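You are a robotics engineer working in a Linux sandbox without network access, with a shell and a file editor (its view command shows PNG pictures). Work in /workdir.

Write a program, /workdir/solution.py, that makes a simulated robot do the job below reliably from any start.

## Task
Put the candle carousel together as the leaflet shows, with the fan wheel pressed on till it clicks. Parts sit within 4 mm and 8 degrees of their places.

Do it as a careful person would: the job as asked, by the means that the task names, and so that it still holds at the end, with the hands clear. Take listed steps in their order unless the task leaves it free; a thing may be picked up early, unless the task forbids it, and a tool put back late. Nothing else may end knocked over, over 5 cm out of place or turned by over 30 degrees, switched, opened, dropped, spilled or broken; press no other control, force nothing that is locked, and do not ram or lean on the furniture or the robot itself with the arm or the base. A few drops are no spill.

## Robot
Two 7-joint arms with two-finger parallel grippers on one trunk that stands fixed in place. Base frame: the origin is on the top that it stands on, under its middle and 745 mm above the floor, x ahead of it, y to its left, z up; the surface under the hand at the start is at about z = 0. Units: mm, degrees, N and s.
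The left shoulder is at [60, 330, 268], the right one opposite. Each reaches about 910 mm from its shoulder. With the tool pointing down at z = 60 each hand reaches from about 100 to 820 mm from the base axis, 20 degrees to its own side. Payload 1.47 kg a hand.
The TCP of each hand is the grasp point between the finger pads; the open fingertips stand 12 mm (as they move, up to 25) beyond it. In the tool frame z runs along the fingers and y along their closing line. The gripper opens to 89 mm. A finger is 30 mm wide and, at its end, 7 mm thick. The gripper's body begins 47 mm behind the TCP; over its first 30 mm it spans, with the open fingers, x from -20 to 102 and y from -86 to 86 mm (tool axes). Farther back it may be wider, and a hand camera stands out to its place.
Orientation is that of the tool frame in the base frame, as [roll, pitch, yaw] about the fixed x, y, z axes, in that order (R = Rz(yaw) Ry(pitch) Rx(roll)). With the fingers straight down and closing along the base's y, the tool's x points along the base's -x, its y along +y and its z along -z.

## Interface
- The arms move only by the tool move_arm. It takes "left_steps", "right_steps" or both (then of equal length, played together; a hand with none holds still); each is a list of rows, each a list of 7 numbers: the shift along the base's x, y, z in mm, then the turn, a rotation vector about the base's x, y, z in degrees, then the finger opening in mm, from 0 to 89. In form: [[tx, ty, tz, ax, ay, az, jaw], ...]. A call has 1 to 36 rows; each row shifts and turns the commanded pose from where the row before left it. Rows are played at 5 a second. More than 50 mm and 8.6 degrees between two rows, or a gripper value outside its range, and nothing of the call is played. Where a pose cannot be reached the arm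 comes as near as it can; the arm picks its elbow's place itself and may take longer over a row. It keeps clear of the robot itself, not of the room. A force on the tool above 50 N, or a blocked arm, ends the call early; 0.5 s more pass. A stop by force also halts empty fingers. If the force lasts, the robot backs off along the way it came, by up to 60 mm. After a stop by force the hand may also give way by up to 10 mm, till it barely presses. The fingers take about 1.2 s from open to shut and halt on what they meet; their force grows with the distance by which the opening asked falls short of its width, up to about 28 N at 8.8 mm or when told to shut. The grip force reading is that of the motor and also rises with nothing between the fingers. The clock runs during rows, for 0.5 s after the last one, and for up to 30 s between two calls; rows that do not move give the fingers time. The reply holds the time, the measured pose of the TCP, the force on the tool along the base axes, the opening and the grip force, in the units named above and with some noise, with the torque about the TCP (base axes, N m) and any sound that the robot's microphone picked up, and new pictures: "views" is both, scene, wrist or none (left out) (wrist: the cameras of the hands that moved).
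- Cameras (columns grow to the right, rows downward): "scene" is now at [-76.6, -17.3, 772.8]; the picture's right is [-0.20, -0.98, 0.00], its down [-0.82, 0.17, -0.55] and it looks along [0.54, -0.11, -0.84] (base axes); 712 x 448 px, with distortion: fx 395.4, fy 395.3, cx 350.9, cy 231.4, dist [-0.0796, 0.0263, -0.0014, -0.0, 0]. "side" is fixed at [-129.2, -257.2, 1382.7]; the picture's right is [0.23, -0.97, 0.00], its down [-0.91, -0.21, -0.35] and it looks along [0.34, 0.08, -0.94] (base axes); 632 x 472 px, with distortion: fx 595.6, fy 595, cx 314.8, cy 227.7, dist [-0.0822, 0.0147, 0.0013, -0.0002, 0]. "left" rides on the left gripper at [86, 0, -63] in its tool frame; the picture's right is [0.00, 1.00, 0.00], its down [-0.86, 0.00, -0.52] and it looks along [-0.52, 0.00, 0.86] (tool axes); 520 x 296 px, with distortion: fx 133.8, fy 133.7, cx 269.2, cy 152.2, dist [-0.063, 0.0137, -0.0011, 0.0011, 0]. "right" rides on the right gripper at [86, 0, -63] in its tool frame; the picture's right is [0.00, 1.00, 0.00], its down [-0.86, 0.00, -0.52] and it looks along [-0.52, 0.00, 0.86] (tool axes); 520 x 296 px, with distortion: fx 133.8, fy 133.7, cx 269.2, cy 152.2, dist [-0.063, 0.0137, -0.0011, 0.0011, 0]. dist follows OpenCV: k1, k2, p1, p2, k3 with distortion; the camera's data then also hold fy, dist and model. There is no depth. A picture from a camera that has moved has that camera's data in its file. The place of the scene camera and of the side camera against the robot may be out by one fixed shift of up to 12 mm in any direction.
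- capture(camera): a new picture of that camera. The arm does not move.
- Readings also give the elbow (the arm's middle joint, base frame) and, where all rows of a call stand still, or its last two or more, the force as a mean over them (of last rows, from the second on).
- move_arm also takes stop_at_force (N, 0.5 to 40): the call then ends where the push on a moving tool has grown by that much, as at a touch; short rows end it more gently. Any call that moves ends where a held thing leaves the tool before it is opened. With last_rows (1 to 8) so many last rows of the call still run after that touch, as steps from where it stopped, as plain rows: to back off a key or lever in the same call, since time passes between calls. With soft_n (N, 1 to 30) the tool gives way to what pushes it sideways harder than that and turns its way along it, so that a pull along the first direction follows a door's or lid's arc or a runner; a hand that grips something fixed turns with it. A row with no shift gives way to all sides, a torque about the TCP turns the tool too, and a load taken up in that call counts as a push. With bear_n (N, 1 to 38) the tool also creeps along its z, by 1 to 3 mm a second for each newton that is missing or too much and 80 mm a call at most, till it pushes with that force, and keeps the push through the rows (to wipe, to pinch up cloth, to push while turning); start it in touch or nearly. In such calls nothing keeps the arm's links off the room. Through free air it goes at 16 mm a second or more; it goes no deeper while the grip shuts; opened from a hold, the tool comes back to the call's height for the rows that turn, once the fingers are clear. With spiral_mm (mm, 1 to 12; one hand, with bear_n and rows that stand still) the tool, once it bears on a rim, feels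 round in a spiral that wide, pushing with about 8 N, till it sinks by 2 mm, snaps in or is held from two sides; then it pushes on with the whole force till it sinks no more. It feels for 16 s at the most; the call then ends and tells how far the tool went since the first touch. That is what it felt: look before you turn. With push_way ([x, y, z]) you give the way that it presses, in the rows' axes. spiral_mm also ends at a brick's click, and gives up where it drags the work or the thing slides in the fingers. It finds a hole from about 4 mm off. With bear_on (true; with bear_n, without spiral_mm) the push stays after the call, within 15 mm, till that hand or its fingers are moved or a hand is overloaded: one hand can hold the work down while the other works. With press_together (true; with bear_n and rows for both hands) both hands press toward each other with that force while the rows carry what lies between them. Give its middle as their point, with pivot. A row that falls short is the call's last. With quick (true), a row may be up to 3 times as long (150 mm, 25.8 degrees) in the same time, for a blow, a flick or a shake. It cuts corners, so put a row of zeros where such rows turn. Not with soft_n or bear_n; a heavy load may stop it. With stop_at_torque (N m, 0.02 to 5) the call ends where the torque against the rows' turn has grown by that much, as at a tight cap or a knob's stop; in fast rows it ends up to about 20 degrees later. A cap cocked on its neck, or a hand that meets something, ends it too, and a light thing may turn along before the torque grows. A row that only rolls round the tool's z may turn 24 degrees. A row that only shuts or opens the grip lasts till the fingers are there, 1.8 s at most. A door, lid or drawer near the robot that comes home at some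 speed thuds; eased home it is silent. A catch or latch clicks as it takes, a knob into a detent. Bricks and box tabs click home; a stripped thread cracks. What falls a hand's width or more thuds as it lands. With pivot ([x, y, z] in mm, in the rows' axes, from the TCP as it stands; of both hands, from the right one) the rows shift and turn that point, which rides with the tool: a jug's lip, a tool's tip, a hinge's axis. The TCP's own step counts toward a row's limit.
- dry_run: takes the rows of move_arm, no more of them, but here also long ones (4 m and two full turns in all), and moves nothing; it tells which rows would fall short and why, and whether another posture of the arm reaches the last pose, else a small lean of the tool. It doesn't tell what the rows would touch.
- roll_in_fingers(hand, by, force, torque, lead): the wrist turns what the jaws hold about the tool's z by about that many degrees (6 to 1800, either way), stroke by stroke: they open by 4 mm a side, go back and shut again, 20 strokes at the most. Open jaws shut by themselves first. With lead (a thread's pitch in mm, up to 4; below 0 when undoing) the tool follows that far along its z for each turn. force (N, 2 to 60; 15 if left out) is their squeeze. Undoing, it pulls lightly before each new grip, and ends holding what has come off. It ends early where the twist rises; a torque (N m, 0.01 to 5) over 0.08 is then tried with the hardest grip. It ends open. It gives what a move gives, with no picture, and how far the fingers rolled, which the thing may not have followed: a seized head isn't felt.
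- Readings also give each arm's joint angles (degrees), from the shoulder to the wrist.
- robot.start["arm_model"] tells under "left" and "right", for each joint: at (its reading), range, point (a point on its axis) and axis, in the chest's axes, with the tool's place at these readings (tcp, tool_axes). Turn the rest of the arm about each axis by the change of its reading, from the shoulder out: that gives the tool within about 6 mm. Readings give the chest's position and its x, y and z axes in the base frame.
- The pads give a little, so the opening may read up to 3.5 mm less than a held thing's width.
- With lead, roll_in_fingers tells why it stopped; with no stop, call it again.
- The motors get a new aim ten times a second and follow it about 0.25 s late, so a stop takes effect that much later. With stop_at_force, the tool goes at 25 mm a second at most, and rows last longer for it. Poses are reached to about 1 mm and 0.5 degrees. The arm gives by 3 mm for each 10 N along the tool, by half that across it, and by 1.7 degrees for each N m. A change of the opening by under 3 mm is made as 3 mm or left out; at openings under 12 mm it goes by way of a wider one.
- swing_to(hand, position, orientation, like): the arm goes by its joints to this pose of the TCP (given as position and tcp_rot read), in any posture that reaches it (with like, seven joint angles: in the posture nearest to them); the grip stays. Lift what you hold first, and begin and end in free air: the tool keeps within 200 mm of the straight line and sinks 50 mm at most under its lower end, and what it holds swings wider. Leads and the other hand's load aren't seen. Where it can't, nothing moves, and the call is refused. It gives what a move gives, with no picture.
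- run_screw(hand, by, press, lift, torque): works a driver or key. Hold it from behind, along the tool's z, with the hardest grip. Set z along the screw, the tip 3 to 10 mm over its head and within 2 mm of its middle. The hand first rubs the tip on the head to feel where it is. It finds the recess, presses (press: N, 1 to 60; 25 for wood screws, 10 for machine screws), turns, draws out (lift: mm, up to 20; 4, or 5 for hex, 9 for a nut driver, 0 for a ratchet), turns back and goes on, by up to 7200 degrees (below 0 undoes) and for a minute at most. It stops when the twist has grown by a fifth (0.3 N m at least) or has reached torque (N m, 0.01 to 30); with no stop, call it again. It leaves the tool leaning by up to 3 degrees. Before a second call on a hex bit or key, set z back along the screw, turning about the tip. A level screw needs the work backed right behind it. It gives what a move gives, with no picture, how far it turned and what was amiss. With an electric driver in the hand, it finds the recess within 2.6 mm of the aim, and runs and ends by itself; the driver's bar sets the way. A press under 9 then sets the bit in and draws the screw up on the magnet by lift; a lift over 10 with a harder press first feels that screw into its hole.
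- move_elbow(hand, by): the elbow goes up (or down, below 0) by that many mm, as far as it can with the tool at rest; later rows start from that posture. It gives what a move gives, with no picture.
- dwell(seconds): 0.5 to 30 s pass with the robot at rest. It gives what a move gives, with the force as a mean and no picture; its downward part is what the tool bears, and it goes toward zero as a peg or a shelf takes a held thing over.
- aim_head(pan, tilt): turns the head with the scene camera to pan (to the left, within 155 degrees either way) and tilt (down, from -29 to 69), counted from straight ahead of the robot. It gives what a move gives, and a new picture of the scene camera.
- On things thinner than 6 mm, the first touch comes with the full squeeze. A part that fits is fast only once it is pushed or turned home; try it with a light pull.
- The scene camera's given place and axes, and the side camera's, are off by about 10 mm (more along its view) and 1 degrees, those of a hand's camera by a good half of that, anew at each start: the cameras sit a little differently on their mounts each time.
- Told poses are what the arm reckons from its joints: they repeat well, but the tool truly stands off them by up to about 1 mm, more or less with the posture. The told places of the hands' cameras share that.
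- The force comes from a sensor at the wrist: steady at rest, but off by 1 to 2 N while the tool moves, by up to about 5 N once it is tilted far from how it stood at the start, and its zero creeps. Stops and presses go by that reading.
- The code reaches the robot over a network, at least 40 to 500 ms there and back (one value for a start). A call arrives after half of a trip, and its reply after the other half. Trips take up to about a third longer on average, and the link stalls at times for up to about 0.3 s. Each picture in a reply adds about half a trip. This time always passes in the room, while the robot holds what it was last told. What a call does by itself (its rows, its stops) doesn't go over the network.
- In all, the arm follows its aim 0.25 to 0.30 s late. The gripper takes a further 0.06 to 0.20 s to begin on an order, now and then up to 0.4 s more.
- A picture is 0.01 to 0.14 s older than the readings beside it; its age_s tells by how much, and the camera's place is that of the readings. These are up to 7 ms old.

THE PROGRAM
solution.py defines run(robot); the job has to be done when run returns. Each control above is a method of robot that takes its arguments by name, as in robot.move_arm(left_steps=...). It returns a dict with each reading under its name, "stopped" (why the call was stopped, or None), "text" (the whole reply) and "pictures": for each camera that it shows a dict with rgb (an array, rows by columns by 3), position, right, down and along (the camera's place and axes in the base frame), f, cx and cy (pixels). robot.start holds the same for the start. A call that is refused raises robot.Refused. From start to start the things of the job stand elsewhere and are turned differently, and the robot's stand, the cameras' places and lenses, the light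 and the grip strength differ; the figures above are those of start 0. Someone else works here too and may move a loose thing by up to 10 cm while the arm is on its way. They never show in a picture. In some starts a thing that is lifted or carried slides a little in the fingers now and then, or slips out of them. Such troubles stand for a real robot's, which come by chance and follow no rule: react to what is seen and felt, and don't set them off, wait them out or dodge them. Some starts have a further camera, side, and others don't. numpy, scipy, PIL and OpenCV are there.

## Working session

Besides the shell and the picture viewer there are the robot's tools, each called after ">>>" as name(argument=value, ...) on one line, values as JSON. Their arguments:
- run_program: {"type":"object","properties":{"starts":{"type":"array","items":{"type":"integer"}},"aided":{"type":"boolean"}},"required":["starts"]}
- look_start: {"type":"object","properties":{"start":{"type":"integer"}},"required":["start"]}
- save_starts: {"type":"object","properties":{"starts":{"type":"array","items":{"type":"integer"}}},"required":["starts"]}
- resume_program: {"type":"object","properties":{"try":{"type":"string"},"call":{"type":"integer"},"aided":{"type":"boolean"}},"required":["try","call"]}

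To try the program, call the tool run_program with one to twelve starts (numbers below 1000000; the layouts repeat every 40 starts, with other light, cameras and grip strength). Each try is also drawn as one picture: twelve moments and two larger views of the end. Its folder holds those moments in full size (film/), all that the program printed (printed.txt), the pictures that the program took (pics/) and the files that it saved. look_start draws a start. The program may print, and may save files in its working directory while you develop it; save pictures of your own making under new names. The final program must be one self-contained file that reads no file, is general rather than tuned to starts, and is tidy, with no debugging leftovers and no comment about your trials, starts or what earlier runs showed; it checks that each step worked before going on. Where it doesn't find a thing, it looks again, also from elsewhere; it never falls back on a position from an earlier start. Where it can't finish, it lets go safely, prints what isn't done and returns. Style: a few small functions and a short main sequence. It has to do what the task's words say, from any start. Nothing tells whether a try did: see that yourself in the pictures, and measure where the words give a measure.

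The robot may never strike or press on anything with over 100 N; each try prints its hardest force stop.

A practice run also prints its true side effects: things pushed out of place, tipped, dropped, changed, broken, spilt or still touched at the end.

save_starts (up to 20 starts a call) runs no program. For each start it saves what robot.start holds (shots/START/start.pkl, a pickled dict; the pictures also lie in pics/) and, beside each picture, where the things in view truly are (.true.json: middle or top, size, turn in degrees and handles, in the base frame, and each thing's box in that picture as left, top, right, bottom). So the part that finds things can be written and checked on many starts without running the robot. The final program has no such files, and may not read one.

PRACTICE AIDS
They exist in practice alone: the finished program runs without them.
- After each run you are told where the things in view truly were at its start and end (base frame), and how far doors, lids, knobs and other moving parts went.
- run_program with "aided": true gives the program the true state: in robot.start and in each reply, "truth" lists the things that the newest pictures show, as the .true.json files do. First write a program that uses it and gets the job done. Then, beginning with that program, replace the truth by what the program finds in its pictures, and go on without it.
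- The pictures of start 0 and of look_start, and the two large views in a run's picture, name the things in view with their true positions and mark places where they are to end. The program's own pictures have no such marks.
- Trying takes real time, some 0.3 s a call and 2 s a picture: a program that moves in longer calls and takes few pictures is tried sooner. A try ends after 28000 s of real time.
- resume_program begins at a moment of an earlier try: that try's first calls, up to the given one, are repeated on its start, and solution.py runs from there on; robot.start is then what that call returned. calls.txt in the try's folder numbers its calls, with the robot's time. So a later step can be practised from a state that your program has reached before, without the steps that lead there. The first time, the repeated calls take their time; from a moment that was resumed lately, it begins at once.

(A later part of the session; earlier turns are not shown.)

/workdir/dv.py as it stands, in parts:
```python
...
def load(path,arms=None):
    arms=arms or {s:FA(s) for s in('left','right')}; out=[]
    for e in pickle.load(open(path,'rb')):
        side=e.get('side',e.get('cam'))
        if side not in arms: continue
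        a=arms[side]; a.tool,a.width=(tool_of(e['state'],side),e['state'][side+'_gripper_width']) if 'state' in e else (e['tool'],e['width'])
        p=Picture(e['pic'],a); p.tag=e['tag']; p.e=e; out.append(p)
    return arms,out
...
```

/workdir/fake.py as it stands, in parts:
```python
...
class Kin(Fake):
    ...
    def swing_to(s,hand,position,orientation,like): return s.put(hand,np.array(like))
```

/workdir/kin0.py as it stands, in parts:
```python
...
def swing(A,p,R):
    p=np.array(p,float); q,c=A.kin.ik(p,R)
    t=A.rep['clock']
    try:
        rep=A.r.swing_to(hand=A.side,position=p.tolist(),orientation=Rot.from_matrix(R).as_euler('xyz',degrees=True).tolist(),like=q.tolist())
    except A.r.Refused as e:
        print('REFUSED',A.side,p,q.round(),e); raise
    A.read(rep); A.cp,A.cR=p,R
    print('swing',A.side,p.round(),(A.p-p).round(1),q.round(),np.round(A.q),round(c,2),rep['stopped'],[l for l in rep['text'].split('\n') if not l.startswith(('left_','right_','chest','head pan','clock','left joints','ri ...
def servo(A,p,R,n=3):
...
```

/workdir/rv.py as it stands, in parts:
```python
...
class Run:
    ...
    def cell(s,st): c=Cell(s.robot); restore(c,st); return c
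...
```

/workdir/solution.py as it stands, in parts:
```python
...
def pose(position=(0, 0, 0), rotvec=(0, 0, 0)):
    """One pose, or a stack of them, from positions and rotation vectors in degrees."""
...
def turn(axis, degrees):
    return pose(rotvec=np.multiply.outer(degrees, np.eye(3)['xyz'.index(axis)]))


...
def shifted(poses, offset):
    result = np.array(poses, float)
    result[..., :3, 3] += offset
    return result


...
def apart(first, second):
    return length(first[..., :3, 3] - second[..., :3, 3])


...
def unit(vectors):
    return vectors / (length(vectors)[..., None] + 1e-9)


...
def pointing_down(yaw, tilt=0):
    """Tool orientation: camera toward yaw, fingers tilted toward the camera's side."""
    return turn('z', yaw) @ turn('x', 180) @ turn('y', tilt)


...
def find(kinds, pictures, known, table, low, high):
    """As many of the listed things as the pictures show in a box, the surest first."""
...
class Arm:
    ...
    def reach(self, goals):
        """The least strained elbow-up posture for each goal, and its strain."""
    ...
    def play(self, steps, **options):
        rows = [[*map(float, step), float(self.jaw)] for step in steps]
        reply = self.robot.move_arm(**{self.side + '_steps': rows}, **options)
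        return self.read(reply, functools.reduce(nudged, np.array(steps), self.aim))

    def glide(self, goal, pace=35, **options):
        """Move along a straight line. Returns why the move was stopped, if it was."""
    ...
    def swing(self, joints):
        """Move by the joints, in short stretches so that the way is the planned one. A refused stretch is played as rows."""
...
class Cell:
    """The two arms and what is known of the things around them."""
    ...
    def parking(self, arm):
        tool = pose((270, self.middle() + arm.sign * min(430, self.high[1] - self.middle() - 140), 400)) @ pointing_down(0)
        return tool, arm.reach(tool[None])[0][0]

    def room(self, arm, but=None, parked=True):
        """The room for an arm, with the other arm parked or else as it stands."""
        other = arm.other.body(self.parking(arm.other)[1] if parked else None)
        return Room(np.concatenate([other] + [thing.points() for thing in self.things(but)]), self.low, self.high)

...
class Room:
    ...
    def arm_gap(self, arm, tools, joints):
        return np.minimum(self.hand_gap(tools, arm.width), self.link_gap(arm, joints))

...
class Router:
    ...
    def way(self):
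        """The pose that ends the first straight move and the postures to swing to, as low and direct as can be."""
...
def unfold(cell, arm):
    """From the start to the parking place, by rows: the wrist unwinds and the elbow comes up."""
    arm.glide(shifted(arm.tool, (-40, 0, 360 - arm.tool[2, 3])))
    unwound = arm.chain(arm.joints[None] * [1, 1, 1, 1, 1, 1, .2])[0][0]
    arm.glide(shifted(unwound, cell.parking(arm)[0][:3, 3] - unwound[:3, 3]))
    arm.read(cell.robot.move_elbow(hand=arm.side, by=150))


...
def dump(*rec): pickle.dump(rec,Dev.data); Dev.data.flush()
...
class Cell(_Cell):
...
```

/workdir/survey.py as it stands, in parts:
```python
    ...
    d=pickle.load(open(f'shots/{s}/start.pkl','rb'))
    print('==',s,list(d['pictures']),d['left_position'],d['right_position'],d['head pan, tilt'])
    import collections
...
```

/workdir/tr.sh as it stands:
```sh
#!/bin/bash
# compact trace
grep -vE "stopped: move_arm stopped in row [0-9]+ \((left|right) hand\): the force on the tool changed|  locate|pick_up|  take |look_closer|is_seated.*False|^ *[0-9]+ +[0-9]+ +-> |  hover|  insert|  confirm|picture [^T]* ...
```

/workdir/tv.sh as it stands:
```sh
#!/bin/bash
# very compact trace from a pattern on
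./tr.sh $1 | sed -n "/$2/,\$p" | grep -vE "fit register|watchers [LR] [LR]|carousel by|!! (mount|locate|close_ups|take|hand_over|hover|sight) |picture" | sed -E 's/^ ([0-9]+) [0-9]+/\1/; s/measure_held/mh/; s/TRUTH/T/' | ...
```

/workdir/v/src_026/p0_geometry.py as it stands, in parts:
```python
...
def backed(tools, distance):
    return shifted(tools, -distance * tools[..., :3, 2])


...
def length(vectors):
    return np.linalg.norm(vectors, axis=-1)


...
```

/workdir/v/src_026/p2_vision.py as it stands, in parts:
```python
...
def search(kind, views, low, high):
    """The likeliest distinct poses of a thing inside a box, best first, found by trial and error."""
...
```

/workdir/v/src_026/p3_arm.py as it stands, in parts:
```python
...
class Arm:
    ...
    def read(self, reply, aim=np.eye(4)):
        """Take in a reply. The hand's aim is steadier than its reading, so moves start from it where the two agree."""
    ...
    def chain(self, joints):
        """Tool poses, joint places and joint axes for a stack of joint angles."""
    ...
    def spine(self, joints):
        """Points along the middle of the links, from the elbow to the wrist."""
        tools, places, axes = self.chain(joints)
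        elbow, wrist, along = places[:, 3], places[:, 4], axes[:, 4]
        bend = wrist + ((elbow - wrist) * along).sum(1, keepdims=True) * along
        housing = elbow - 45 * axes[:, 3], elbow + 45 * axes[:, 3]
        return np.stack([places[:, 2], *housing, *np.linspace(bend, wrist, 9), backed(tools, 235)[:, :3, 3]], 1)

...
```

```bash
cd /workdir; for s in 9 13 12 16; do echo == $s; grep -B1 "SHORT" runs/026_start$s/trace.txt | grep -v "^--" | sed -E "s/'clock.*//; s/ +/ /g" | cut -c1-130 | head -24; done
```

```text
== 9
 130 319 lower L [294.3 -90.3 25. 0. -0. -64.6] -> 6.03
 131 320 SHORT L [-0.4 0.8 -4.1 -0.2 -0.1 0. ] [60.1 38. 2. 87.4 -2.3 84.3 -1.7] 
 247 465 REFUSED swing_to it found no way there; nothing moved
 256 470 SHORT R [15.7 -5.6 7.3 0.3 0. -1.3] [62.1 28.5 19.2 95.9 -8.5 77.1 5.4] 
 257 471 SHORT R [16. -5.8 18.5 0.3 0. -1.4] [62. 28.4 19.2 95.9 -8.5 77.1 5.4] 
 337 584 measure_held R -> 
 340 591 SHORT R [-0.9 -0.5 -6.9 0.1 -0.2 0.1] [ 65.4 -3.9 0.6 151.6 -29.8 41.6 -51. ] 
 647 982 heard: snap
 648 985 SHORT R [ -2. -2.5 -10.1 -0.2 0.2 0.1] [ 41.2 -23.5 8.3 143.1 3.8 60.5 -43.1] 
== 13
 161 365 stopped: move_arm stopped in row 16 (left hand): the force on the tool changed by as much as was asked; the commanded pos
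 162 369 SHORT L [ 0.4 0.3 -6. -0.2 -0.1 -0. ] [ 42.2 18.5 2.8 123.9 46.1 40.5 66. ] 
 379 689 stopped: move_arm stopped in row 19 (left hand): the force on the tool changed by as much as was asked; the commanded pos
 380 693 SHORT L [ -0.5 0. -11.4 0.2 -0.1 -0.1] [56.2 43.7 3.2 77.9 -3. 67.9 -2.4] 
 380 693 lower L [ 379.4 -184.7 4. -0. 0. -62.6] -> -0.56
 382 696 SHORT L [-1. 0.6 -3.9 -0.2 -0.1 0. ] [56.2 42.2 3.6 71.5 -3. 75.6 -2.4] 
 411 730 insert R L candle [384.9 -42.4 4. 0. 0. 57.5]
 414 738 SHORT R [ 0.1 0.3 -11.3 0.2 -0.2 0. ] [ 43.4 13.3 -0.9 126.3 -2.7 49.5 -12.9] 
 476 821 lower R [ 341.1 -112.3 178. 0. 0. 28.1] 10.50 -> 1.57
 478 824 SHORT R [-0.4 0.1 -4.1 0.2 -0.1 -0. ] [ 37. -22.3 0.7 139.1 0.5 62.9 -20.9] 
 498 855 heard: snap
 499 857 SHORT L [ -2.2 2.6 -12.3 0.2 0.1 -0.1] [ 53.4 10.8 4.4 107.6 -0.9 61.9 -32. ] 
 630 1055 fit take [ 0.1 -0.1 0. -0.1 -0.1 0.2] 0.66
 633 1059 SHORT R [ 0.9 -0.3 5.6 -0.1 0.1 -0.1] [ -4. 29.5 -2. 111.7 -5.1 39.7 89. ] 
 635 1061 SHORT R [-1.7 0.2 -5.7 -0. 0.1 -0.1] [ -3.5 24.6 -2.1 111.4 -4.7 44.9 88.8] 
 635 1061 drag vane[ 581.8 -403.1 4.3 -79.2 -4. -90.9] s0.79
 641 1069 SHORT R [ -0.1 0.7 -10.8 0.1 0.1 -0. ] [ -8.2 36.5 -0.2 100.4 0.4 43.4 36.3] 
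 665 1105 REFUSED swing_to it found no way there; nothing moved
 676 1116 SHORT L [45.8 32.2 28.3 -3.4 1.5 8.4] [ 59.4 24.5 15.6 101.1 -93.4 46.1 -2.8] 
 677 1116 SHORT L [45.8 32.2 28.2 -3.4 1.5 8.4] [ 59.4 24.5 15.6 101.1 -93.4 46.1 -2.8] 
== 12
 141 350 lower L [ 405. -86.2 25. -0. -0. -103.4] -> 5.45
 142 351 SHORT L [-0.6 2.4 -3.6 0. 0.1 0.1] [ 61.6 52. 2.5 66. -26.6 95.2 -34. ] 
 145 355 lower L [ 405. -86.2 25. -0. -0. -103.4] -> 5.43
 146 356 SHORT L [-0.4 0.4 -4.6 0.2 0.3 -0. ] [ 61.2 51.6 2.8 66.6 -26.3 94.7 -34.1] 
 149 361 lower L [ 405. -86.2 25. -0. -0. -103.4] -> 5.17
 150 361 SHORT L [-0.3 0.9 -4.2 -0.1 -0.2 0. ] [ 61.6 51.7 2.8 66.4 -26.6 94.6 -33.4] 
 161 376 lower L [ 405. -86.2 25. -0. -0. -103.4] -> 5.68
 162 377 SHORT L [-0.4 1.6 -3.7 0. 0.1 0.1] [ 61.3 51.6 3. 66.7 -26.6 95. -33.6] 
 165 382 lower L [ 405. -86.2 25. -0. -0. -103.4] -> 5.02
 166 383 SHORT L [-0.6 1.3 -3.8 0.1 0.1 0. ] [ 61.2 52.3 3.1 65.3 -26.5 95.3 -34.1] 
 171 391 stopped: move_arm stopped in row 17 (left hand): the force on the tool changed by as much as was asked; the commanded pos
 172 394 SHORT L [-0.7 -1.4 -7.2 0.5 -0.3 -0.1] [ 53.9 40.1 6.3 84.1 -21.5 76.7 -32.7] 
 298 583 stopped: move_arm stopped in row 16 (left hand): the force on the tool changed by as much as was asked; the commanded pos
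 299 586 SHORT L [-0.5 0.2 -6.2 0. -0.1 0. ] [ 59.5 16. -0.4 127.4 -33.2 36.4 -76.3] 
 542 878 stopped: move_arm stopped in row 19 (left hand): the force on the tool changed by as much as was asked; the commanded pos
 543 882 SHORT L [ 0. 0.4 -10.9 0.2 0. 0.1] [ 61.4 14.8 4.3 126.7 -29.5 45. -60.2] 
 556 894 take L wheel[ 469.6 -260.5 44.7 -0. 0. -90. ] s0.85 cost 0.7 w60 tip[ 0. -0. -14.] z[ 0. -0. -1.] lean 0
 560 898 SHORT L [ 0.8 -1.2 4. -0.2 -0.4 0. ] [55.1 69.1 0.9 29.3 -1. 81.2 -4.5] 
 566 905 hover L wheel
 567 907 SHORT L [-1.8 2.5 -9.4 0.2 0.1 -0. ] [55. 70.6 1.5 23.6 -1.6 85.9 -4.4] 
 600 959 heard: snap
 601 961 SHORT R [-2. -1.3 -9.5 -0.1 0.6 0.1] [ 38.5 -7.2 0.6 128.3 0.5 59.5 -51.3] 
 764 1174 drag vane[ 595.6 -495.1 3.3 -77.7 -4.1 78.9] s0.88
 770 1180 SHORT R [ 1.9 -1.7 4.5 -0.2 -0.3 -0.1] [-13.1 34.4 0. 101.3 0. 44.2 16.9] 
== 16
 380 670 insert R L candle [369. 9.1 4. 0. 0. 62.8]
 383 678 SHORT R [ 0.3 0.2 -11.4 0.2 -0. -0. ] [ 47. 17.5 1.7 120.4 -3.5 51.2 -11.8] 
 512 842 heard: snap
 513 844 SHORT R [ -2. -2.5 -10.4 -0. 0.3 0.2] [ 41. -16.5 2.9 137.4 1.2 59.3 -47. ] 
 720 1138 REFUSED swing_to it found no way there; nothing moved
 723 1140 SHORT R [ 0.5 -6.6 -7.2 0.1 0.5 7.7] [-105.4 -66.2 -17. 153.7 5.8 110.9 51.3] 
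 724 1140 SHORT R [ -0.2 -12.7 -15.2 0.2 0.9 15.8] [-105.4 -66.2 -17. 153.7 5.9 110.9 51.3] 
 725 1141 SHORT R [ -2.4 -17.8 -22.5 0.3 1.3 23.8] [-105.4 -66.2 -17. 153.7 5.9 110.9 51.3] 
 726 1141 SHORT R [ -5.8 -21.8 -29.3 0.5 1.7 31.6] [-105.4 -66.2 -17. 153.7 5.9 110.9 51.3] 
 727 1142 SHORT R [ 0. 78.2 99. 0.7 1.5 31.2] [-105.7 -66.2 -17.1 154.2 5.8 110.4 51.5] 
 727 1142 look_closer vane[ 136.8 -469.9 10.9 -102.4 -16.5 -139.6] s0.61
 728 1142 SHORT R [-48.6 -50.9 -60.6 -0. 0.1 0. ] [-105.6 -66.3 -16.9 154.1 6.1 110.6 51.7] 
```

```bash
cd /workdir; ./tv.sh 026_start14 "mount vane" | sed -E "s/'clock.*//" | head -60
```

```text
611 mount vane
618 seen vane[433.5 -449.9 17.7 0. 0. 90.2] s0.82
618 plan -> cost 5.1 w10 tip[22. 0. 12.5] z[0. 0. -1.] lean 0 R
622 fit take [0.1 0. 0. 0. 0. 0.6] 0.71
625 hold R w9.9 [0. 0.1 0. 0. 0. 0.6] T [0.1 1.4 1.8] tilt 0/0
634 hold R w9.9 [-0.4 0.6 0.1 0. 0.3 0.1] T [-0.4 0.1 1.5] tilt 0/0
mh-> 1.41 641 seen vane[319.2 -76. 169.4 0. 0. -118.8] s0.59
641 SEATED
641 mount vane
647 seen vane[389.5 -449.6 17.7 0. 0. 90.1] s0.85
647 plan -> cost 5.3 w10 tip[22. 0. 12.5] z[0. 0. -1.] lean 0 R
651 fit take [-0.1 0.7 0. 0. 0. 0.5] 0.69
654 hold R w9.9 [0.7 0. 0. 0. 0. 0.5] T [-0.2 0.4 1.8] tilt 1/0
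662 hold R w9.9 [-0.3 0.2 0.2 0. 0.1 0. ] T [-0.1 1. 1.4] tilt 0/0
mh-> 1.32 668 seen vane[308.8 -58.5 169.7 0. 0. -178.6] s0.40
668 SEATED
668 mount vane
674 seen vane[477.1 -450.1 17.4 0. 0. 89.9] s0.83
674 plan -> cost 5.3 w10 tip[22. 0. 12.5] z[0. 0. -1.] lean 0 R
678 fit take [0.3 0.2 0. 0. 0. 0.1] 0.71
681 hold R w9.9 [-0.2 0.3 0. 0. 0. 0.1] 
690 hold R w9.9 [-1.2 0.3 0.3 0. 0. 0. ] 
mh-> 0.93 696 seen vane[340. -75.9 168.9 0. 0. -59. ] s0.77
696 SEATED
696 mount vane
708 seen vane[216.6 -469. 3.8 -76.7 -3.9 81.2] s0.83
708 plan -> cost 6.4 w2 tip[90.4 -1.8 15. ] z[-0.2 0.9 0.5] lean 32 R
713 fit take [-0.1 0.2 0. 0. 0. 0.6] 0.54
716 hold R w1.7 [0.1 0.3 0.5 -11.9 0.4 1.7] T [-0.4 -1.3 0.5] tilt 85/89
717 hand_over R vane
726 hold R w1.7 [0.1 0.7 0.3 0.1 1. 0.2] T [0.1 1.2 0.2] tilt 71/73
mh-> 726 fit take [0.2 0.7 0.1 0.8 0.6 1.1] 0.48
729 hold L w10.5 [-0.2 0.4 0.5 0.6 -1.4 0.2] T [0. 0.8 0.7] tilt 71/74
741 hold L w9.9 [-0.8 0.1 0.6 0. 0.7 0.1] T [0.5 0.9 0.6] tilt 3/1
mh-> 0.62 747 seen vane[318. -42.4 168.7 0. 0. 120.6] s0.73
747 SEATED
747 mount vane
755 seen vane[534.9 -415.5 50.4 -178. 15. 32.8] s0.81
755 plan -> cost 7.5 w10 tip[-15. 0. 22.] z[0. 0. 1.] lean 15 R
759 fit take [0.3 0.3 0.1 0. 0. 0. ] 0.65
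762 hold R w9.9 [0.1 0.4 0.1 0. 0. 0. ] 
763 hand_over R vane
772 hold R w9.9 [-0.1 0.3 0.9 0.2 0.6 0.4] 
mh-> 772 fit take [-0. -1. 0. 0.1 0.1 1.1] 0.44
775 hold L w9.9 [-0.3 0.4 1.3 -1. 0.4 0.2] 
787 hold L w9.9 [0.3 0. 0.7 0.1 0.2 0.1] 
mh-> 0.66 793 seen vane[338.4 -43. 168.4 0. 0. 61.2] s0.64
793 SEATED
793 mount vane
803 seen vane[382.2 -482.8 4.7 -76. -3.6 177.4] s0.68
803 plan -> cost 9.4 w2 tip[79.6 -1.8 15. ] z[0.2 0.9 0.5] lean 24 R
809 fit take [0.1 0.5 0. 0.1 0. 0.6] 0.56
812 hold R w1.7 [-0.2 0.1 -1.3 23.6 0.4 -4.7] T [-0.2 0.6 0.8] tilt 97/100
813 hand_over R vane
823 hold R w1.7 [1. 1.4 -1.5 0.1 -1.7 0.1] T [1. 0.7 0.5] tilt 75/77
mh-> 823 fit take [0.1 0.5 0.6 -2. -3.4 -1.8] 0.43
826 hold L w10.9 [-0.1 0.5 0.3 4.3 0.1 0.6] T [1.2 0.5 0.4] tilt 76/81
830 SHORT L [-30.7 52.9 0.3 0.1 0.2 0. ] [17.6 62.6 76.2 114.6 -151. 87.3 1.9] 
838 hold L w9.9 [2.2 0.2 1. 0. 0.3 0.1] T [0.5 0. 1.3] tilt 1/0
mh-> -3.38 844 seen vane[349.5 -71.1 184.3 -137.3 -4.6 4.1] s-0.54
```

```bash
cd /workdir; grep -nE "!! (travel|take|locate|hover|insert|hand_over|plan_pick|close_ups)|stopped: .*(limit|block)|heard: thud|slipped| mount [a-z]" runs/026_start15/trace.txt | sed -E 's/^[0-9]+: *//; s/ +/ /g' | cut -c1-100 | awk '{k=$3" "$4" "$5" "$6" "$7" "$8; if(k!=p)print; p=k}' | head -90
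```

```text
71 260 mount turntable
90 296 !! travel the turntable slipped out
90 296 !! hover the turntable slipped out
90 296 !! mount the turntable slipped out
90 296 mount turntable
110 320 !! travel no free way for the left hand
121 336 mount fir
163 386 mount snowman
272 597 !! locate no snowman is to be seen
272 597 !! mount no snowman is to be seen
272 597 mount snowman
339 753 mount bell
387 815 mount post
494 935 mount crown
528 979 mount candle
626 1103 mount wheel
683 1185 mount vane
759 1296 !! take the vane is not where it was
759 1296 !! mount the vane is not where it was
759 1296 mount vane
843 1417 !! travel the left hand was held up: it fell short
843 1417 !! take the left hand was held up: it fell short
843 1417 !! hand_over the left hand was held up: it fell short
843 1417 !! mount the left hand was held up: it fell short
843 1417 mount vane
890 1481 !! take the vane is not where it was
899 1490 !! mount the vane is not where it was
899 1490 mount vane
912 1504 !! take the vane is not where it was
912 1505 !! mount the vane is not where it was
912 1505 mount vane
953 1552 !! travel the left hand was held up: it fell short
953 1552 !! take the left hand was held up: it fell short
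953 1552 !! hand_over the left hand was held up: it fell short
953 1552 !! mount the left hand was held up: it fell short
953 1552 mount vane
1103 1798 !! take the fingers missed the vane: they stood at 24 mm
1103 1798 !! mount the fingers missed the vane: they stood at 24 mm
1103 1798 mount vane
1142 1849 !! travel the left hand was held up: it fell short
1142 1849 !! hover the left hand was held up: it fell short
1142 1849 !! mount the left hand was held up: it fell short
1142 1849 mount vane
1145 1855 !! travel the left hand was held up: it fell short
1145 1855 !! hover the left hand was held up: it fell short
1145 1855 !! mount the left hand was held up: it fell short
1145 1855 mount vane
1148 1860 !! travel the left hand was held up: it fell short
1148 1860 !! hover the left hand was held up: it fell short
1148 1860 !! mount the left hand was held up: it fell short
1154 1871 mount vane
1173 1898 !! take the fingers missed the vane: they stood at 24 mm
1173 1898 !! mount the fingers missed the vane: they stood at 24 mm
1173 1898 mount vane
1216 1994 heard: thud, thud
1219 1997 mount vane
1240 2028 !! travel the left hand was held up: it fell short
1240 2028 !! close_ups the left hand was held up: it fell short
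1240 2028 !! locate the left hand was held up: it fell short
1240 2028 !! mount the left hand was held up: it fell short
1240 2028 mount vane
1248 2040 stopped: move_arm stopped in row 5 (left hand): the force on the tool passed its limit at 
1248 2040 heard: thud
1248 2040 !! travel the left hand was held up: stopped in row 5 (left hand): the force on the tool p
1248 2040 !! close_ups the left hand was held up: stopped in row 5 (left hand): the force on the too
1248 2040 !! locate the left hand was held up: stopped in row 5 (left hand): the force on the tool p
1248 2040 !! mount the left hand was held up: stopped in row 5 (left hand): the force on the tool pa
1248 2040 mount vane
1250 2046 !! travel the left hand was held up: stopped (left hand): the held thing left the tool; th
1250 2046 !! close_ups the left hand was held up: stopped (left hand): the held thing left the tool;
1250 2046 !! locate the left hand was held up: stopped (left hand): the held thing left the tool; th
1250 2046 !! mount the left hand was held up: stopped (left hand): the held thing left the tool; the
1250 2046 mount vane
1252 2051 !! travel the left hand was held up: it fell short
1252 2051 !! close_ups the left hand was held up: it fell short
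1252 2051 !! locate the left hand was held up: it fell short
1252 2051 !! mount the left hand was held up: it fell short
1252 2051 mount vane
1346 2169 !! travel the right hand was held up: it fell short
1346 2169 !! take the right hand was held up: it fell short
1350 2172 !! mount the right hand was held up: it fell short
1350 2172 mount vane
1380 2211 !! travel the left hand was held up: it fell short
1380 2211 !! take the left hand was held up: it fell short
1380 2211 !! hand_over the left hand was held up: it fell short
1380 2211 !! mount the left hand was held up: it fell short
1380 2211 mount vane
1427 2266 heard: thud
1430 2270 mount vane
1502 2365 !! locate no vane is to be seen
```

```bash
cd /workdir; export OMP_NUM_THREADS=1; cat fake.py | head -40; cat > a2.py <<'E'
from rv import *
import re,glob
np.set_printoptions(suppress=True,precision=0,linewidth=200)
for d in sorted(glob.glob('runs/02[56]_start*')):
    name=d.split('/')[1]; L=open(d+'/trace.txt').read().split('\n'); r=None; last=None
    for l in L:
        m=re.match(r'\s*(\d+)\s+\d+\s+SHORT ([LR]) \[([^\]]*)\] \[([^\]]*)\]',l)
        if not m: continue
        call=int(m[1]); e=np.array(m[3].split(),float); j=np.array(m[4].split(),float)
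        if length(e[:2])<3.5 and -24<e[2]<0: continue
        if last is not None and abs(j-last).max()<3: continue
        last=j; r=r or Run(name)
        recs=sorted([(p[2],p[6]) for p in r.pics.values()]+[(s[2],s[4]) for s in r.states],key=lambda x:x[0])
        st=[s for c,s in recs if c>=call]; st=st[0] if st else recs[-1][1]
        c=r.cell(st); a=c.arms[m[2]=='R']; o=a.other
        if a.side=='right':
            mm=re.search(r'left_joint angles: \[([^\]]*)\]',l)
            st0=[s for cc,s in recs if cc<=call][-1]
        sp=lambda a,j:np.r_[np.linspace(a.pivots[0],a.spine(j[None])[0,0],4)[:3],a.spine(j[None])[0],[backed(a.chain(j[None])[0],b)[0,:3,3] for b in(160,90,20)]]
        A,B=sp(a,j),sp(o,o.joints); D=cdist(A,B); i,k=np.unravel_index(D.argmin(),D.shape)
        T=length(A[:,:2]); own=cdist(A[:3],A[11:]); oi,ok=np.unravel_index(own.argmin(),own.shape)
        print(name[2:],call,m[2],e[:3],j,'other %.0f (%d,%d)'%(D.min(),i,k),'trunk %.0f (%d z%.0f)'%(T.min(),T.argmin(),A[T.argmin(),2]),'own %.0f (%d,%d)'%(own.min(),oi,ok+11))
E
python a2.py; python - <<'E'
import pickle
s=pickle.load(open('/workdir/shots/0/start.pkl','rb')); print(s['arm_model']['left'])
E
```

```text
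# offline planning helpers
import pickle,time,sys,os
exec(''.join(open('/workdir/src/'+f).read() for f in sorted(os.listdir('/workdir/src')) if f[0]=='p'))
np.set_printoptions(suppress=True,precision=1,linewidth=170)
def ypr(T): return np.r_[T[:3,3],Rotation.from_matrix(T[:3,:3]).as_euler('xyz',degrees=True)]
def tilt(T): return np.degrees(np.arccos(np.clip(T[2,2],-1,1)))
class Fake:
    class Refused(Exception): pass
    def __init__(s,n): s.start=pickle.load(open(f'/workdir/shots/{n}/start.pkl','rb'))
def fake_cell(n):
    things,table=pickle.load(open(f'/workdir/v/th{n}.pkl','rb')); c=Cell(Fake(n)); things=[Thing(t.kind,t.pose,t.sure) for t in things]
    c.table=table; c.set_walls(*table.max(0)[:2],table[:,1].min())
    c.fixed=[t for t in things if t.kind in('robot','rack','tray','leaflet','stand')]; c.built=[t for t in things if t.kind=='base']; c.loose=[t for t in things if t.kind in KIT]
    return c
def gdesc(g):
    z=g.tool[:3,2]; tip=placed(g.tool,np.array([[0,0,tip_reach(g.width)]]))[0]
    return 'c%.1f w%.0f tip%s z%s x%s'%(g.cost,g.width,tip.round().astype(int),z.round(1),g.tool[:3,0].round(1))
class Kin(Fake):
    """teleporting robot"""
    def __init__(s,n):
        super().__init__(n); s.st=dict(s.start); s.arms={k:Arm(s,k) for k in('left','right')}; s.calls=0; s.arms['left'].wall=2000; s.arms['right'].wall=-2000
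    def put(s,side,q,w=None):
        a=s.arms[side]; T=a.chain(q[None])[0][0]; s.calls+=1
        s.st.update({side+'_position':T[:3,3],side+'_tcp_rot':Rotation.from_matrix(T[:3,:3]).as_euler('xyz',degrees=True),side+'_joint angles':q,'stopped':None})
        if w is not None: s.st[side+'_gripper_width']=w
        a.read(s.st); return dict(s.st)
    def move_arm(s,**k):
        side='left' if 'left_steps' in k else 'right'; a=s.arms[side]; T=a.tool; q=a.joints
        for r in k[side+'_steps']: T=nudged(T,np.array(r[:6])); q=a.follow(T[None],q[None],4)[0][0]
        return s.put(side,q,r[6])
    def swing_to(s,hand,position,orientation,like): return s.put(hand,np.array(like))
6_start10 625 R [  1.   0. -71.] [ 71.  15.   8. 109.  -1.  60. -25.] other 185 (17,0) trunk 134 (10 z509) own 298 (2,11)
6_start10 886 L [7. 5. 4.] [ 56.  15.  23. 112. -68.  44. -20.] other 126 (18,18) trunk 146 (11 z476) own 294 (2,11)
6_start10 894 L [20. 35. 47.] [  73.   25.    4.  108. -115.   48.   18.] other 124 (18,18) trunk 141 (9 z478) own 299 (2,11)
6_start10 948 L [9. 4. 5.] [  58.   13.   19.  124. -134.   40.   61.] other 177 (18,18) trunk 148 (11 z444) own 277 (2,11)
6_start12 560 L [ 1. -1.  4.] [55. 69.  1. 29. -1. 81. -4.] other 314 (15,18) trunk 200 (4 z324) own 335 (2,11)
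6_start12 770 R [ 2. -2.  4.] [-13.  34.   0. 101.   0.  44.  17.] other 660 (0,0) trunk 335 (0 z268) own 307 (2,11)
6_start12 883 R [ 9. -6. -1.] [-44. -42. -37. 168.  40.  99. 136.] other 119 (18,18) trunk 210 (3 z484) own 169 (0,17)
6_start13 633 R [ 1. -0.  6.] [ -4.  30.  -2. 112.  -5.  40.  89.] other 618 (5,17) trunk 335 (0 z268) own 294 (2,11)
6_start13 676 L [46. 32. 28.] [ 59.  24.  16. 101. -93.  46.  -3.] other 107 (18,18) trunk 178 (9 z504) own 308 (2,11)
6_start14 121 R [6. 4. 7.] [  47.   33.    6.  119.   57.   68. -151.] other 56 (18,18) trunk 217 (18 z44) own 284 (2,11)
6_start14 122 R [-6. -4. -7.] [  44.   32.    4.  118.   53.   73. -149.] other 67 (18,18) trunk 232 (5 z490) own 286 (2,11)
6_start14 610 L [ -3.   3. -12.] [ 55.   2.   0. 119.   0.  60. -35.] other 382 (13,5) trunk 238 (10 z539) own 284 (2,11)
6_start14 830 L [-31.  53.   0.] [  18.   63.   76.  115. -151.   87.    2.] other 177 (15,0) trunk 204 (14 z286) own 290 (2,11)
6_start14 1003 L [-3.  4. -5.] [ 64.   6.  10. 106.   8.  83.  41.] other 228 (17,1) trunk 151 (11 z546) own 302 (2,11)
6_start15 842 L [31. 18. 13.] [ 48.   1.  28. 124. -65.  38. -13.] other 145 (18,18) trunk 136 (12 z476) own 276 (2,11)
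6_start15 953 L [  3.   2. 131.] [  58.    8.   20.  120. -141.   44.   48.] other 145 (18,18) trunk 137 (11 z479) own 282 (2,11)
6_start15 968 L [12.  9.  6.] [  65.   19.   13.  110. -109.   50.   16.] other 142 (18,18) trunk 147 (10 z481) own 296 (2,11)
6_start15 988 L [ 1. -1.  6.] [  41.    2.    8.  113.   -0.   64. -100.] other 162 (16,18) trunk 262 (4 z559) own 293 (2,11)
6_start15 1145 L [-1. -3.  7.] [  48.    9.    4.  104.   -0.   67. -157.] other 398 (12,5) trunk 243 (4 z550) own 304 (2,11)
6_start15 1148 L [ 0. -3.  8.] [  46.    2.    3.  112.   -0.   65. -101.] other 416 (12,5) trunk 261 (4 z559) own 294 (2,11)
6_start15 1239 L [3. 3. 1.] [ 27.  11.  -2. 124.  40.  52.  65.] other 479 (4,5) trunk 278 (4 z546) own 277 (2,11)
6_start15 1240 L [-4. -3. -2.] [ 27.  20.  -1. 113.  39.  53.  67.] other 475 (4,5) trunk 284 (4 z525) own 293 (2,11)
6_start15 1249 L [ 3. -1.  6.] [33. 30.  1. 81. 14. 84. 28.] other 453 (4,5) trunk 271 (4 z494) own 327 (2,11)
6_start15 1251 L [ 3. -2.  7.] [ 43.  46.   2.  65. -16.  95. -28.] other 418 (4,5) trunk 243 (4 z435) own 335 (2,11)
6_start15 1253 L [ -5.   3. -15.] [ 44.  44.   2.  64. -16.  99. -28.] other 414 (4,5) trunk 238 (4 z445) own 336 (2,11)
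6_start15 1346 R [  9. -10.  18.] [ 75.  25.   6. 103.   0.  67.  76.] other 160 (16,0) trunk 127 (9 z494) own 305 (2,11)
6_start15 1372 R [  32.   57. -181.] [71. 26.  7. 98.  8. 78. 73.] other 19 (11,11) trunk 142 (9 z500) own 311 (2,11)
6_start15 1380 L [32. 13. 33.] [  68.    6.    8.  128. -122.   32.   47.] other 112 (18,18) trunk 133 (15 z314) own 270 (2,11)
6_start16 723 R [ 0. -7. -7.] [-105.  -66.  -17.  154.    6.  111.   51.] other 382 (4,4) trunk 100 (4 z420) own 98 (0,18)
6_start17 876 R [ 2. -2.  6.] [-28.  22.   2. 122.  -3.  40.   9.] other 660 (0,0) trunk 336 (0 z268) own 280 (2,11)
6_start17 917 L [20. 14. 11.] [  67.   19.   11.  111. -113.   51.   28.] other 188 (15,0) trunk 142 (10 z476) own 295 (2,11)
6_start18 659 L [ -3. 130.  21.] [ 63.  -4.   9. 133. -80.  23.  -4.] other 216 (18,18) trunk 135 (15 z388) own 262 (2,11)
6_start5 347 L [-1.  3. 21.] [ 66.  74.  20.  24. -19.  83.  14.] other 221 (15,18) trunk 131 (4 z318) own 332 (2,11)
6_start5 351 L [ -0.  -1. -41.] [ 67.  78.  17.  21. -16.  82.  13.] other 235 (15,18) trunk 127 (4 z293) own 330 (2,11)
6_start5 508 L [ -1.   3. -11.] [ 58.   8.   1. 111.  -0.  62. -31.] other 335 (13,5) trunk 221 (9 z557) own 295 (2,11)
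6_start9 256 R [16. -6.  7.] [62. 28. 19. 96. -8. 77.  5.] other 167 (16,0) trunk 159 (9 z497) own 313 (2,11)
{'at': [26.43, 6.69, 12.72, 94.47, -1.52, 78.97, -140.64], 'range': [[-175.0, 175.0], [-116.0, 118.0], [-175.0, 175.0], [-3.0, 181.0], [-175.0, 175.0], [-95.0, 178.0], [-175.0, 175.0]], 'point': [[60.0, 330.0, 0.0], [60.0, 330.0, 0.0], [90.6, 314.8, 291.0], [131.0, 281.8, 285.1], [403.6, 60.8, 295.8], [403.6, 60.8, 295.8], [462.5, 12.6, 198.9]], 'axis': [[0.0, 0.0, -1.0], [0.4452, 0.8954, 0.0], [-0.1043, 0.0518, -0.9932], [0.63, 0.7762, -0.0256], [-0.7591, 0.6224, 0.1906], [0.6341, 0.7732, 0.0005], [-0.0008, 0.0001, 1.0]], 'slides': [False, False, False, False, False, False, False], 'tcp': [462.6, 12.6, 49.1], 'tool_axes': [[-1.0, 0.0, -0.0008], [0.0, 1.0, -0.0001], [0.0008, -0.0001, -1.0]]}
```

```bash
cd /workdir; cat build.sh; cat > src/x_self.py <<'E'

import pickle,time
def run(robot):
    cell=Cell(robot); t0=time.time()
    for arm in cell.arms: unfold(cell,arm)
    rng=np.random.default_rng(int(robot.start['left_position'][0]*10)); out=[]; shown=0
    def rand(arm,lo,hi):
        for _ in range(200):
            T=pose(rng.uniform(lo,hi))@turn('z',rng.uniform(0,360))@turn('y',rng.uniform(0,80))@pointing_down(rng.uniform(0,360))
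            q,s=arm.reach(T[None])
            if s[0]<40 and cell.room(arm,parked=False).arm_gap(arm,T[None],q)[0]>30:
                try:
                    r=robot.swing_to(hand=arm.side,position=T[:3,3].tolist(),orientation=Rotation.from_matrix(T[:3,:3]).as_euler('xyz',degrees=True).tolist(),like=q[0].tolist()); arm.read(r); return True
                except robot.Refused as e: out.append(('refused',arm.side,q[0],[a.joints for a in cell.arms],str(e)))
    while time.time()-t0<330:
        arm=cell.arms[rng.integers(2)]; mode=rng.choice(['trunk','other'])
        if mode=='trunk':
            T,q=cell.parking(arm.other)
            try: arm.other.swing(q)
            except Exception as e: print(e)
        else: rand(arm.other,(200,-330,230),(400,330,400))
        for k in range(3):
            if not rand(arm,(200,-330,230),(400,330,400)): continue
            S=arm.spine(arm.joints[None])[0]; S=np.r_[S,[arm.tool[:3,3]]]
            O=np.linspace((0,0,200),(0,0,700),20) if mode=='trunk' else np.r_[arm.other.spine(arm.other.joints[None])[0],np.linspace(arm.other.pivots[0],arm.other.spine(arm.other.joints[None])[0,0],5)]
            D=cdist(S,O); i,j=np.unravel_index(D.argmin(),D.shape); way=unit(O[j]-S[i]+rng.normal(0,25,3)); way[2]=max(way[2],-.2)
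            rows=[[*map(float,way*8),0,0,0,89.]]*36
            d=robot.dry_run(**{arm.side+'_steps':rows})
            start=arm.tool; r=arm.play([[*way*8,0,0,0]]*36)
            miss=apart(shifted(start,way*288),arm.tool)
            out.append((mode,arm.side,miss,[a.joints for a in cell.arms],d['text'],r['text'],r['stopped']))
            if miss>5 and shown<4: shown+=1; print(mode,miss,d['text'],'|',r['text'][r['text'].find('head pan'):],r['stopped'], list(d))
            arm.glide(start)
            pickle.dump(out,open('self.pkl','wb'))
    print(len(out))
E
cat src/p?_*.py src/x_self.py > solution.py
```

```text
#!/bin/bash
# ./build.sh         -> development build;  ./build.sh final -> clean build;  ./build.sh RUN CALL -> development build that resumes
cd /workdir/src; cat p?_*.py > ../solution.py
[ "$1" = final ] || cat x_dev.py >> ../solution.py
[ -n "$2" ] && echo "RESUME=('/workdir/runs/$1/data.pkl',$2)" >> ../solution.py
cd ..; python -c "import solution" && python -m pyflakes solution.py 2>/dev/null | head; wc -l solution.py
```

>>> run_program(starts=[0,10])

```text
start 0: the program ran to its end; ended at 823 s after 271 calls; force stops 8, the hardest at 60 N; side effects: none; picture: runs/027_start0/film.png
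truly, at the start (base frame, mm): carousel base middle [324.0, -53.0, 9.0], turned -88.0 degrees; red turntable middle [470.0, 130.0, 87.0], turned -90.0 degrees; wooden fir middle [259.0, 93.0, 31.0], turned -85.0 degrees; wooden snowman middle [365.0, 319.0, 28.0], turned -110.0 degrees; wooden bell middle [254.0, 138.0, 25.0], turned -90.0 degrees; turned post middle [500.0, 225.0, 71.0], turned -90.0 degrees; red candle middle [368.0, 105.0, 41.0], turned -90.0 degrees; turned post middle [470.0, 280.0, 71.0], turned -90.0 degrees; red candle middle [368.0, 165.0, 41.0], turned -90.0 degrees; turned post middle [435.0, 225.0, 71.0], turned -90.0 degrees; red candle middle [368.0, 225.0, 41.0], turned -90.0 degrees; green crown piece middle [340.0, -242.0, 31.0], turned -29.0 degrees; fan vane middle [397.0, -528.0, 9.0], turned -81.0 degrees; fan vane middle [340.0, -391.0, 29.0], turned 91.0 degrees; fan vane middle [384.0, -390.0, 29.0], turned 91.0 degrees; fan vane middle [608.0, -436.0, 9.0], turned -36.0 degrees
truly, at the end (base frame, mm): carousel base middle [324.0, -53.0, 9.0], turned -88.0 degrees; red turntable middle [470.0, 130.0, 87.0], turned -90.0 degrees; wooden fir middle [259.0, 93.0, 31.0], turned -85.0 degrees; wooden snowman middle [365.0, 319.0, 28.0], turned -110.0 degrees; wooden bell middle [254.0, 138.0, 25.0], turned -90.0 degrees; turned post middle [500.0, 225.0, 71.0], turned -90.0 degrees; red candle middle [368.0, 105.0, 41.0], turned -90.0 degrees; turned post middle [470.0, 280.0, 71.0], turned -90.0 degrees; red candle middle [368.0, 165.0, 41.0], turned -90.0 degrees; turned post middle [435.0, 225.0, 71.0], turned -90.0 degrees; red candle middle [368.0, 225.0, 41.0], turned -90.0 degrees; green crown piece middle [340.0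, -242.0, 31.0], turned -29.0 degrees; fan vane middle [397.0, -528.0, 9.0], turned -81.0 degrees; fan vane middle [340.0, -391.0, 29.0], turned 91.0 degrees; fan vane middle [384.0, -390.0, 29.0], turned 91.0 degrees; fan vane middle [608.0, -436.0, 9.0], turned -36.0 degrees
trunk 146.18505782191818 left hand would fall short: row 19, 20, 21, 22, 23, 24, 25, 26, 27, 28, 29, 30, 31, 32, 33, 34, 35, 36 (row 19: the arm would meet the other arm; short by 8.0 mm and 0.0 degrees; no clear posture reaches the last pose from here) | head pan, tilt: [-11.7, 56.7] None ['stopped', 'text', 'left hand would fall short', 'pictures']
other 167.0924912699905 right hand would fall short: row 16, 17, 18, 19, 20, 21, 22, 23, 24, 25, 26, 27, 28, 29, 30, 31, 32, 33, 34, 35, 36 (row 16: the arm would meet the other arm; short by 7.0 mm and 0.0 degrees; no clear posture reaches the last pose from here) | head pan, tilt: [-11.7, 56.7] None ['stopped', 'text', 'right hand would fall short', 'pictures']
other 91.06382599097101 right hand would fall short: row 35, 36 (row 35: the arm would meet the other arm; short by 8.0 mm and 0.0 degrees; no clear posture reaches the last pose from here; it does with the tool turned by [14.0, -4.0, -2.0] degrees about the base axes) | head pan, tilt: [-11.7, 56.7]
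stops so far: 1, the hardest at 50 N
stopped in row 28 (left hand): the force on the tool passed its limit at 50 N (the readings are from after the stop) (hand on the other arm); the commanded pose is now the measured one stopped in row 28 (left hand): the force on the tool passed its limit at 50 N (the readings are from after the stop) (hand on the other arm); the commanded pose is now the measured one ['stopped', 'text', 'right hand would fall short', 'pictures']
other 37.94968844931597 right hand would fall short: row 32, 33, 34, 35, 36 (row 32: the arm would meet the other arm; short by 7.0 mm and 0.0 degrees; no clear posture reaches the last pose from here; it does with the tool turned by [14.0, -1.0, 5.0] degrees about the base axes) | head pan, tilt: [-11.7, 56.7]
stops so far: 1, the hardest at 50 N None ['stopped', 'text', 'right hand would fall short', 'pictures']
62

start 10: the program ran to its end; ended at 769 s after 257 calls; force stops 3, the hardest at 56 N; side effects: none; picture: runs/027_start10/film.png
truly, at the start (base frame, mm): carousel base middle [345.0, -60.0, 9.0], turned -90.0 degrees; red turntable middle [470.0, 130.0, 87.0], turned -90.0 degrees; wooden fir middle [212.0, -64.0, 31.0], turned -88.0 degrees; wooden snowman middle [258.0, 267.0, 28.0], turned -46.0 degrees; wooden bell middle [394.0, 351.0, 25.0], turned 22.0 degrees; turned post middle [500.0, 225.0, 71.0], turned -90.0 degrees; red candle middle [368.0, 105.0, 41.0], turned -90.0 degrees; turned post middle [470.0, 280.0, 71.0], turned -90.0 degrees; red candle middle [368.0, 165.0, 41.0], turned -90.0 degrees; turned post middle [435.0, 225.0, 71.0], turned -90.0 degrees; red candle middle [368.0, 225.0, 41.0], turned -90.0 degrees; green crown piece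 middle [347.0, -253.0, 31.0], turned -30.0 degrees; fan vane middle [300.0, -402.0, 29.0], turned 90.0 degrees; fan vane middle [344.0, -402.0, 29.0], turned 90.0 degrees; fan vane middle [258.0, -493.0, 9.0], turned 165.0 degrees; fan vane middle [434.0, -429.0, 17.0], turned -8.0 degrees
truly, at the end (base frame, mm): carousel base middle [345.0, -60.0, 9.0], turned -90.0 degrees; red turntable middle [470.0, 130.0, 87.0], turned -90.0 degrees; wooden fir middle [212.0, -64.0, 31.0], turned -88.0 degrees; wooden snowman middle [258.0, 267.0, 28.0], turned -46.0 degrees; wooden bell middle [394.0, 351.0, 25.0], turned 22.0 degrees; turned post middle [500.0, 225.0, 71.0], turned -90.0 degrees; red candle middle [368.0, 105.0, 41.0], turned -90.0 degrees; turned post middle [470.0, 280.0, 71.0], turned -90.0 degrees; red candle middle [368.0, 165.0, 41.0], turned -90.0 degrees; turned post middle [435.0, 225.0, 71.0], turned -90.0 degrees; red candle middle [368.0, 225.0, 41.0], turned -90.0 degrees; green crown piece middle [347.0, -253.0, 31.0], turned -30.0 degrees; fan vane middle [300.0, -402.0, 29.0], turned 90.0 degrees; fan vane middle [344.0, -402.0, 29.0], turned 90.0 degrees; fan vane middle [258.0, -493.0, 9.0], turned 165.0 degrees; fan vane middle [434.0, -429.0, 17.0], turned -8.0 degrees
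other 283.4562104334928 left hand would fall short: row 1, 2, 3, 4, 5, 6, 7, 8, 9, 10, 11, 12, 13, 14, 15, 16, 17, 18, 19, 20, 21, 22, 23, 24, 25, 26, 27, 28, 29, 30, 31, 32, 33, 34, 35, 36 (row 1: the arm is stretched; short by 4.0 mm and 0.0 degrees; no clear posture reaches the last pose from here) | head pan, tilt: [-12.6, 57.2] None ['stopped', 'text', 'left hand would fall short', 'pictures']
other 207.68987099668786 left hand would fall short: row 11, 12, 13, 14, 15, 16, 17, 18, 19, 20, 21, 22, 23, 24, 25, 26, 27, 28, 29, 30, 31, 32, 33, 34, 35, 36 (row 11: the arm would meet the other arm; short by 8.0 mm and 0.0 degrees; no clear posture reaches the last pose from here) | head pan, tilt: [-12.6, 57.2] None ['stopped', 'text', 'left hand would fall short', 'pictures']
trunk 15.417003516405714 right hand would fall short: row 35, 36 (row 35: the arm would meet the other arm; short by 7.0 mm and 0.0 degrees; no clear posture reaches the last pose from here; it does with the tool turned by [13.0, -5.0, -5.0] degrees about the base axes) | head pan, tilt: [-12.6, 57.2] None ['stopped', 'text', 'right hand would fall short', 'pictures']
trunk 51.61764489543532 right hand would fall short: row 31, 32, 33, 34, 35, 36 (row 31: the arm would meet the robot's body; short by 8.0 mm and 0.0 degrees; another posture of the arm reaches the last pose) | head pan, tilt: [-12.6, 57.2] None ['stopped', 'text', 'right hand would fall short', 'pictures']
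57
```

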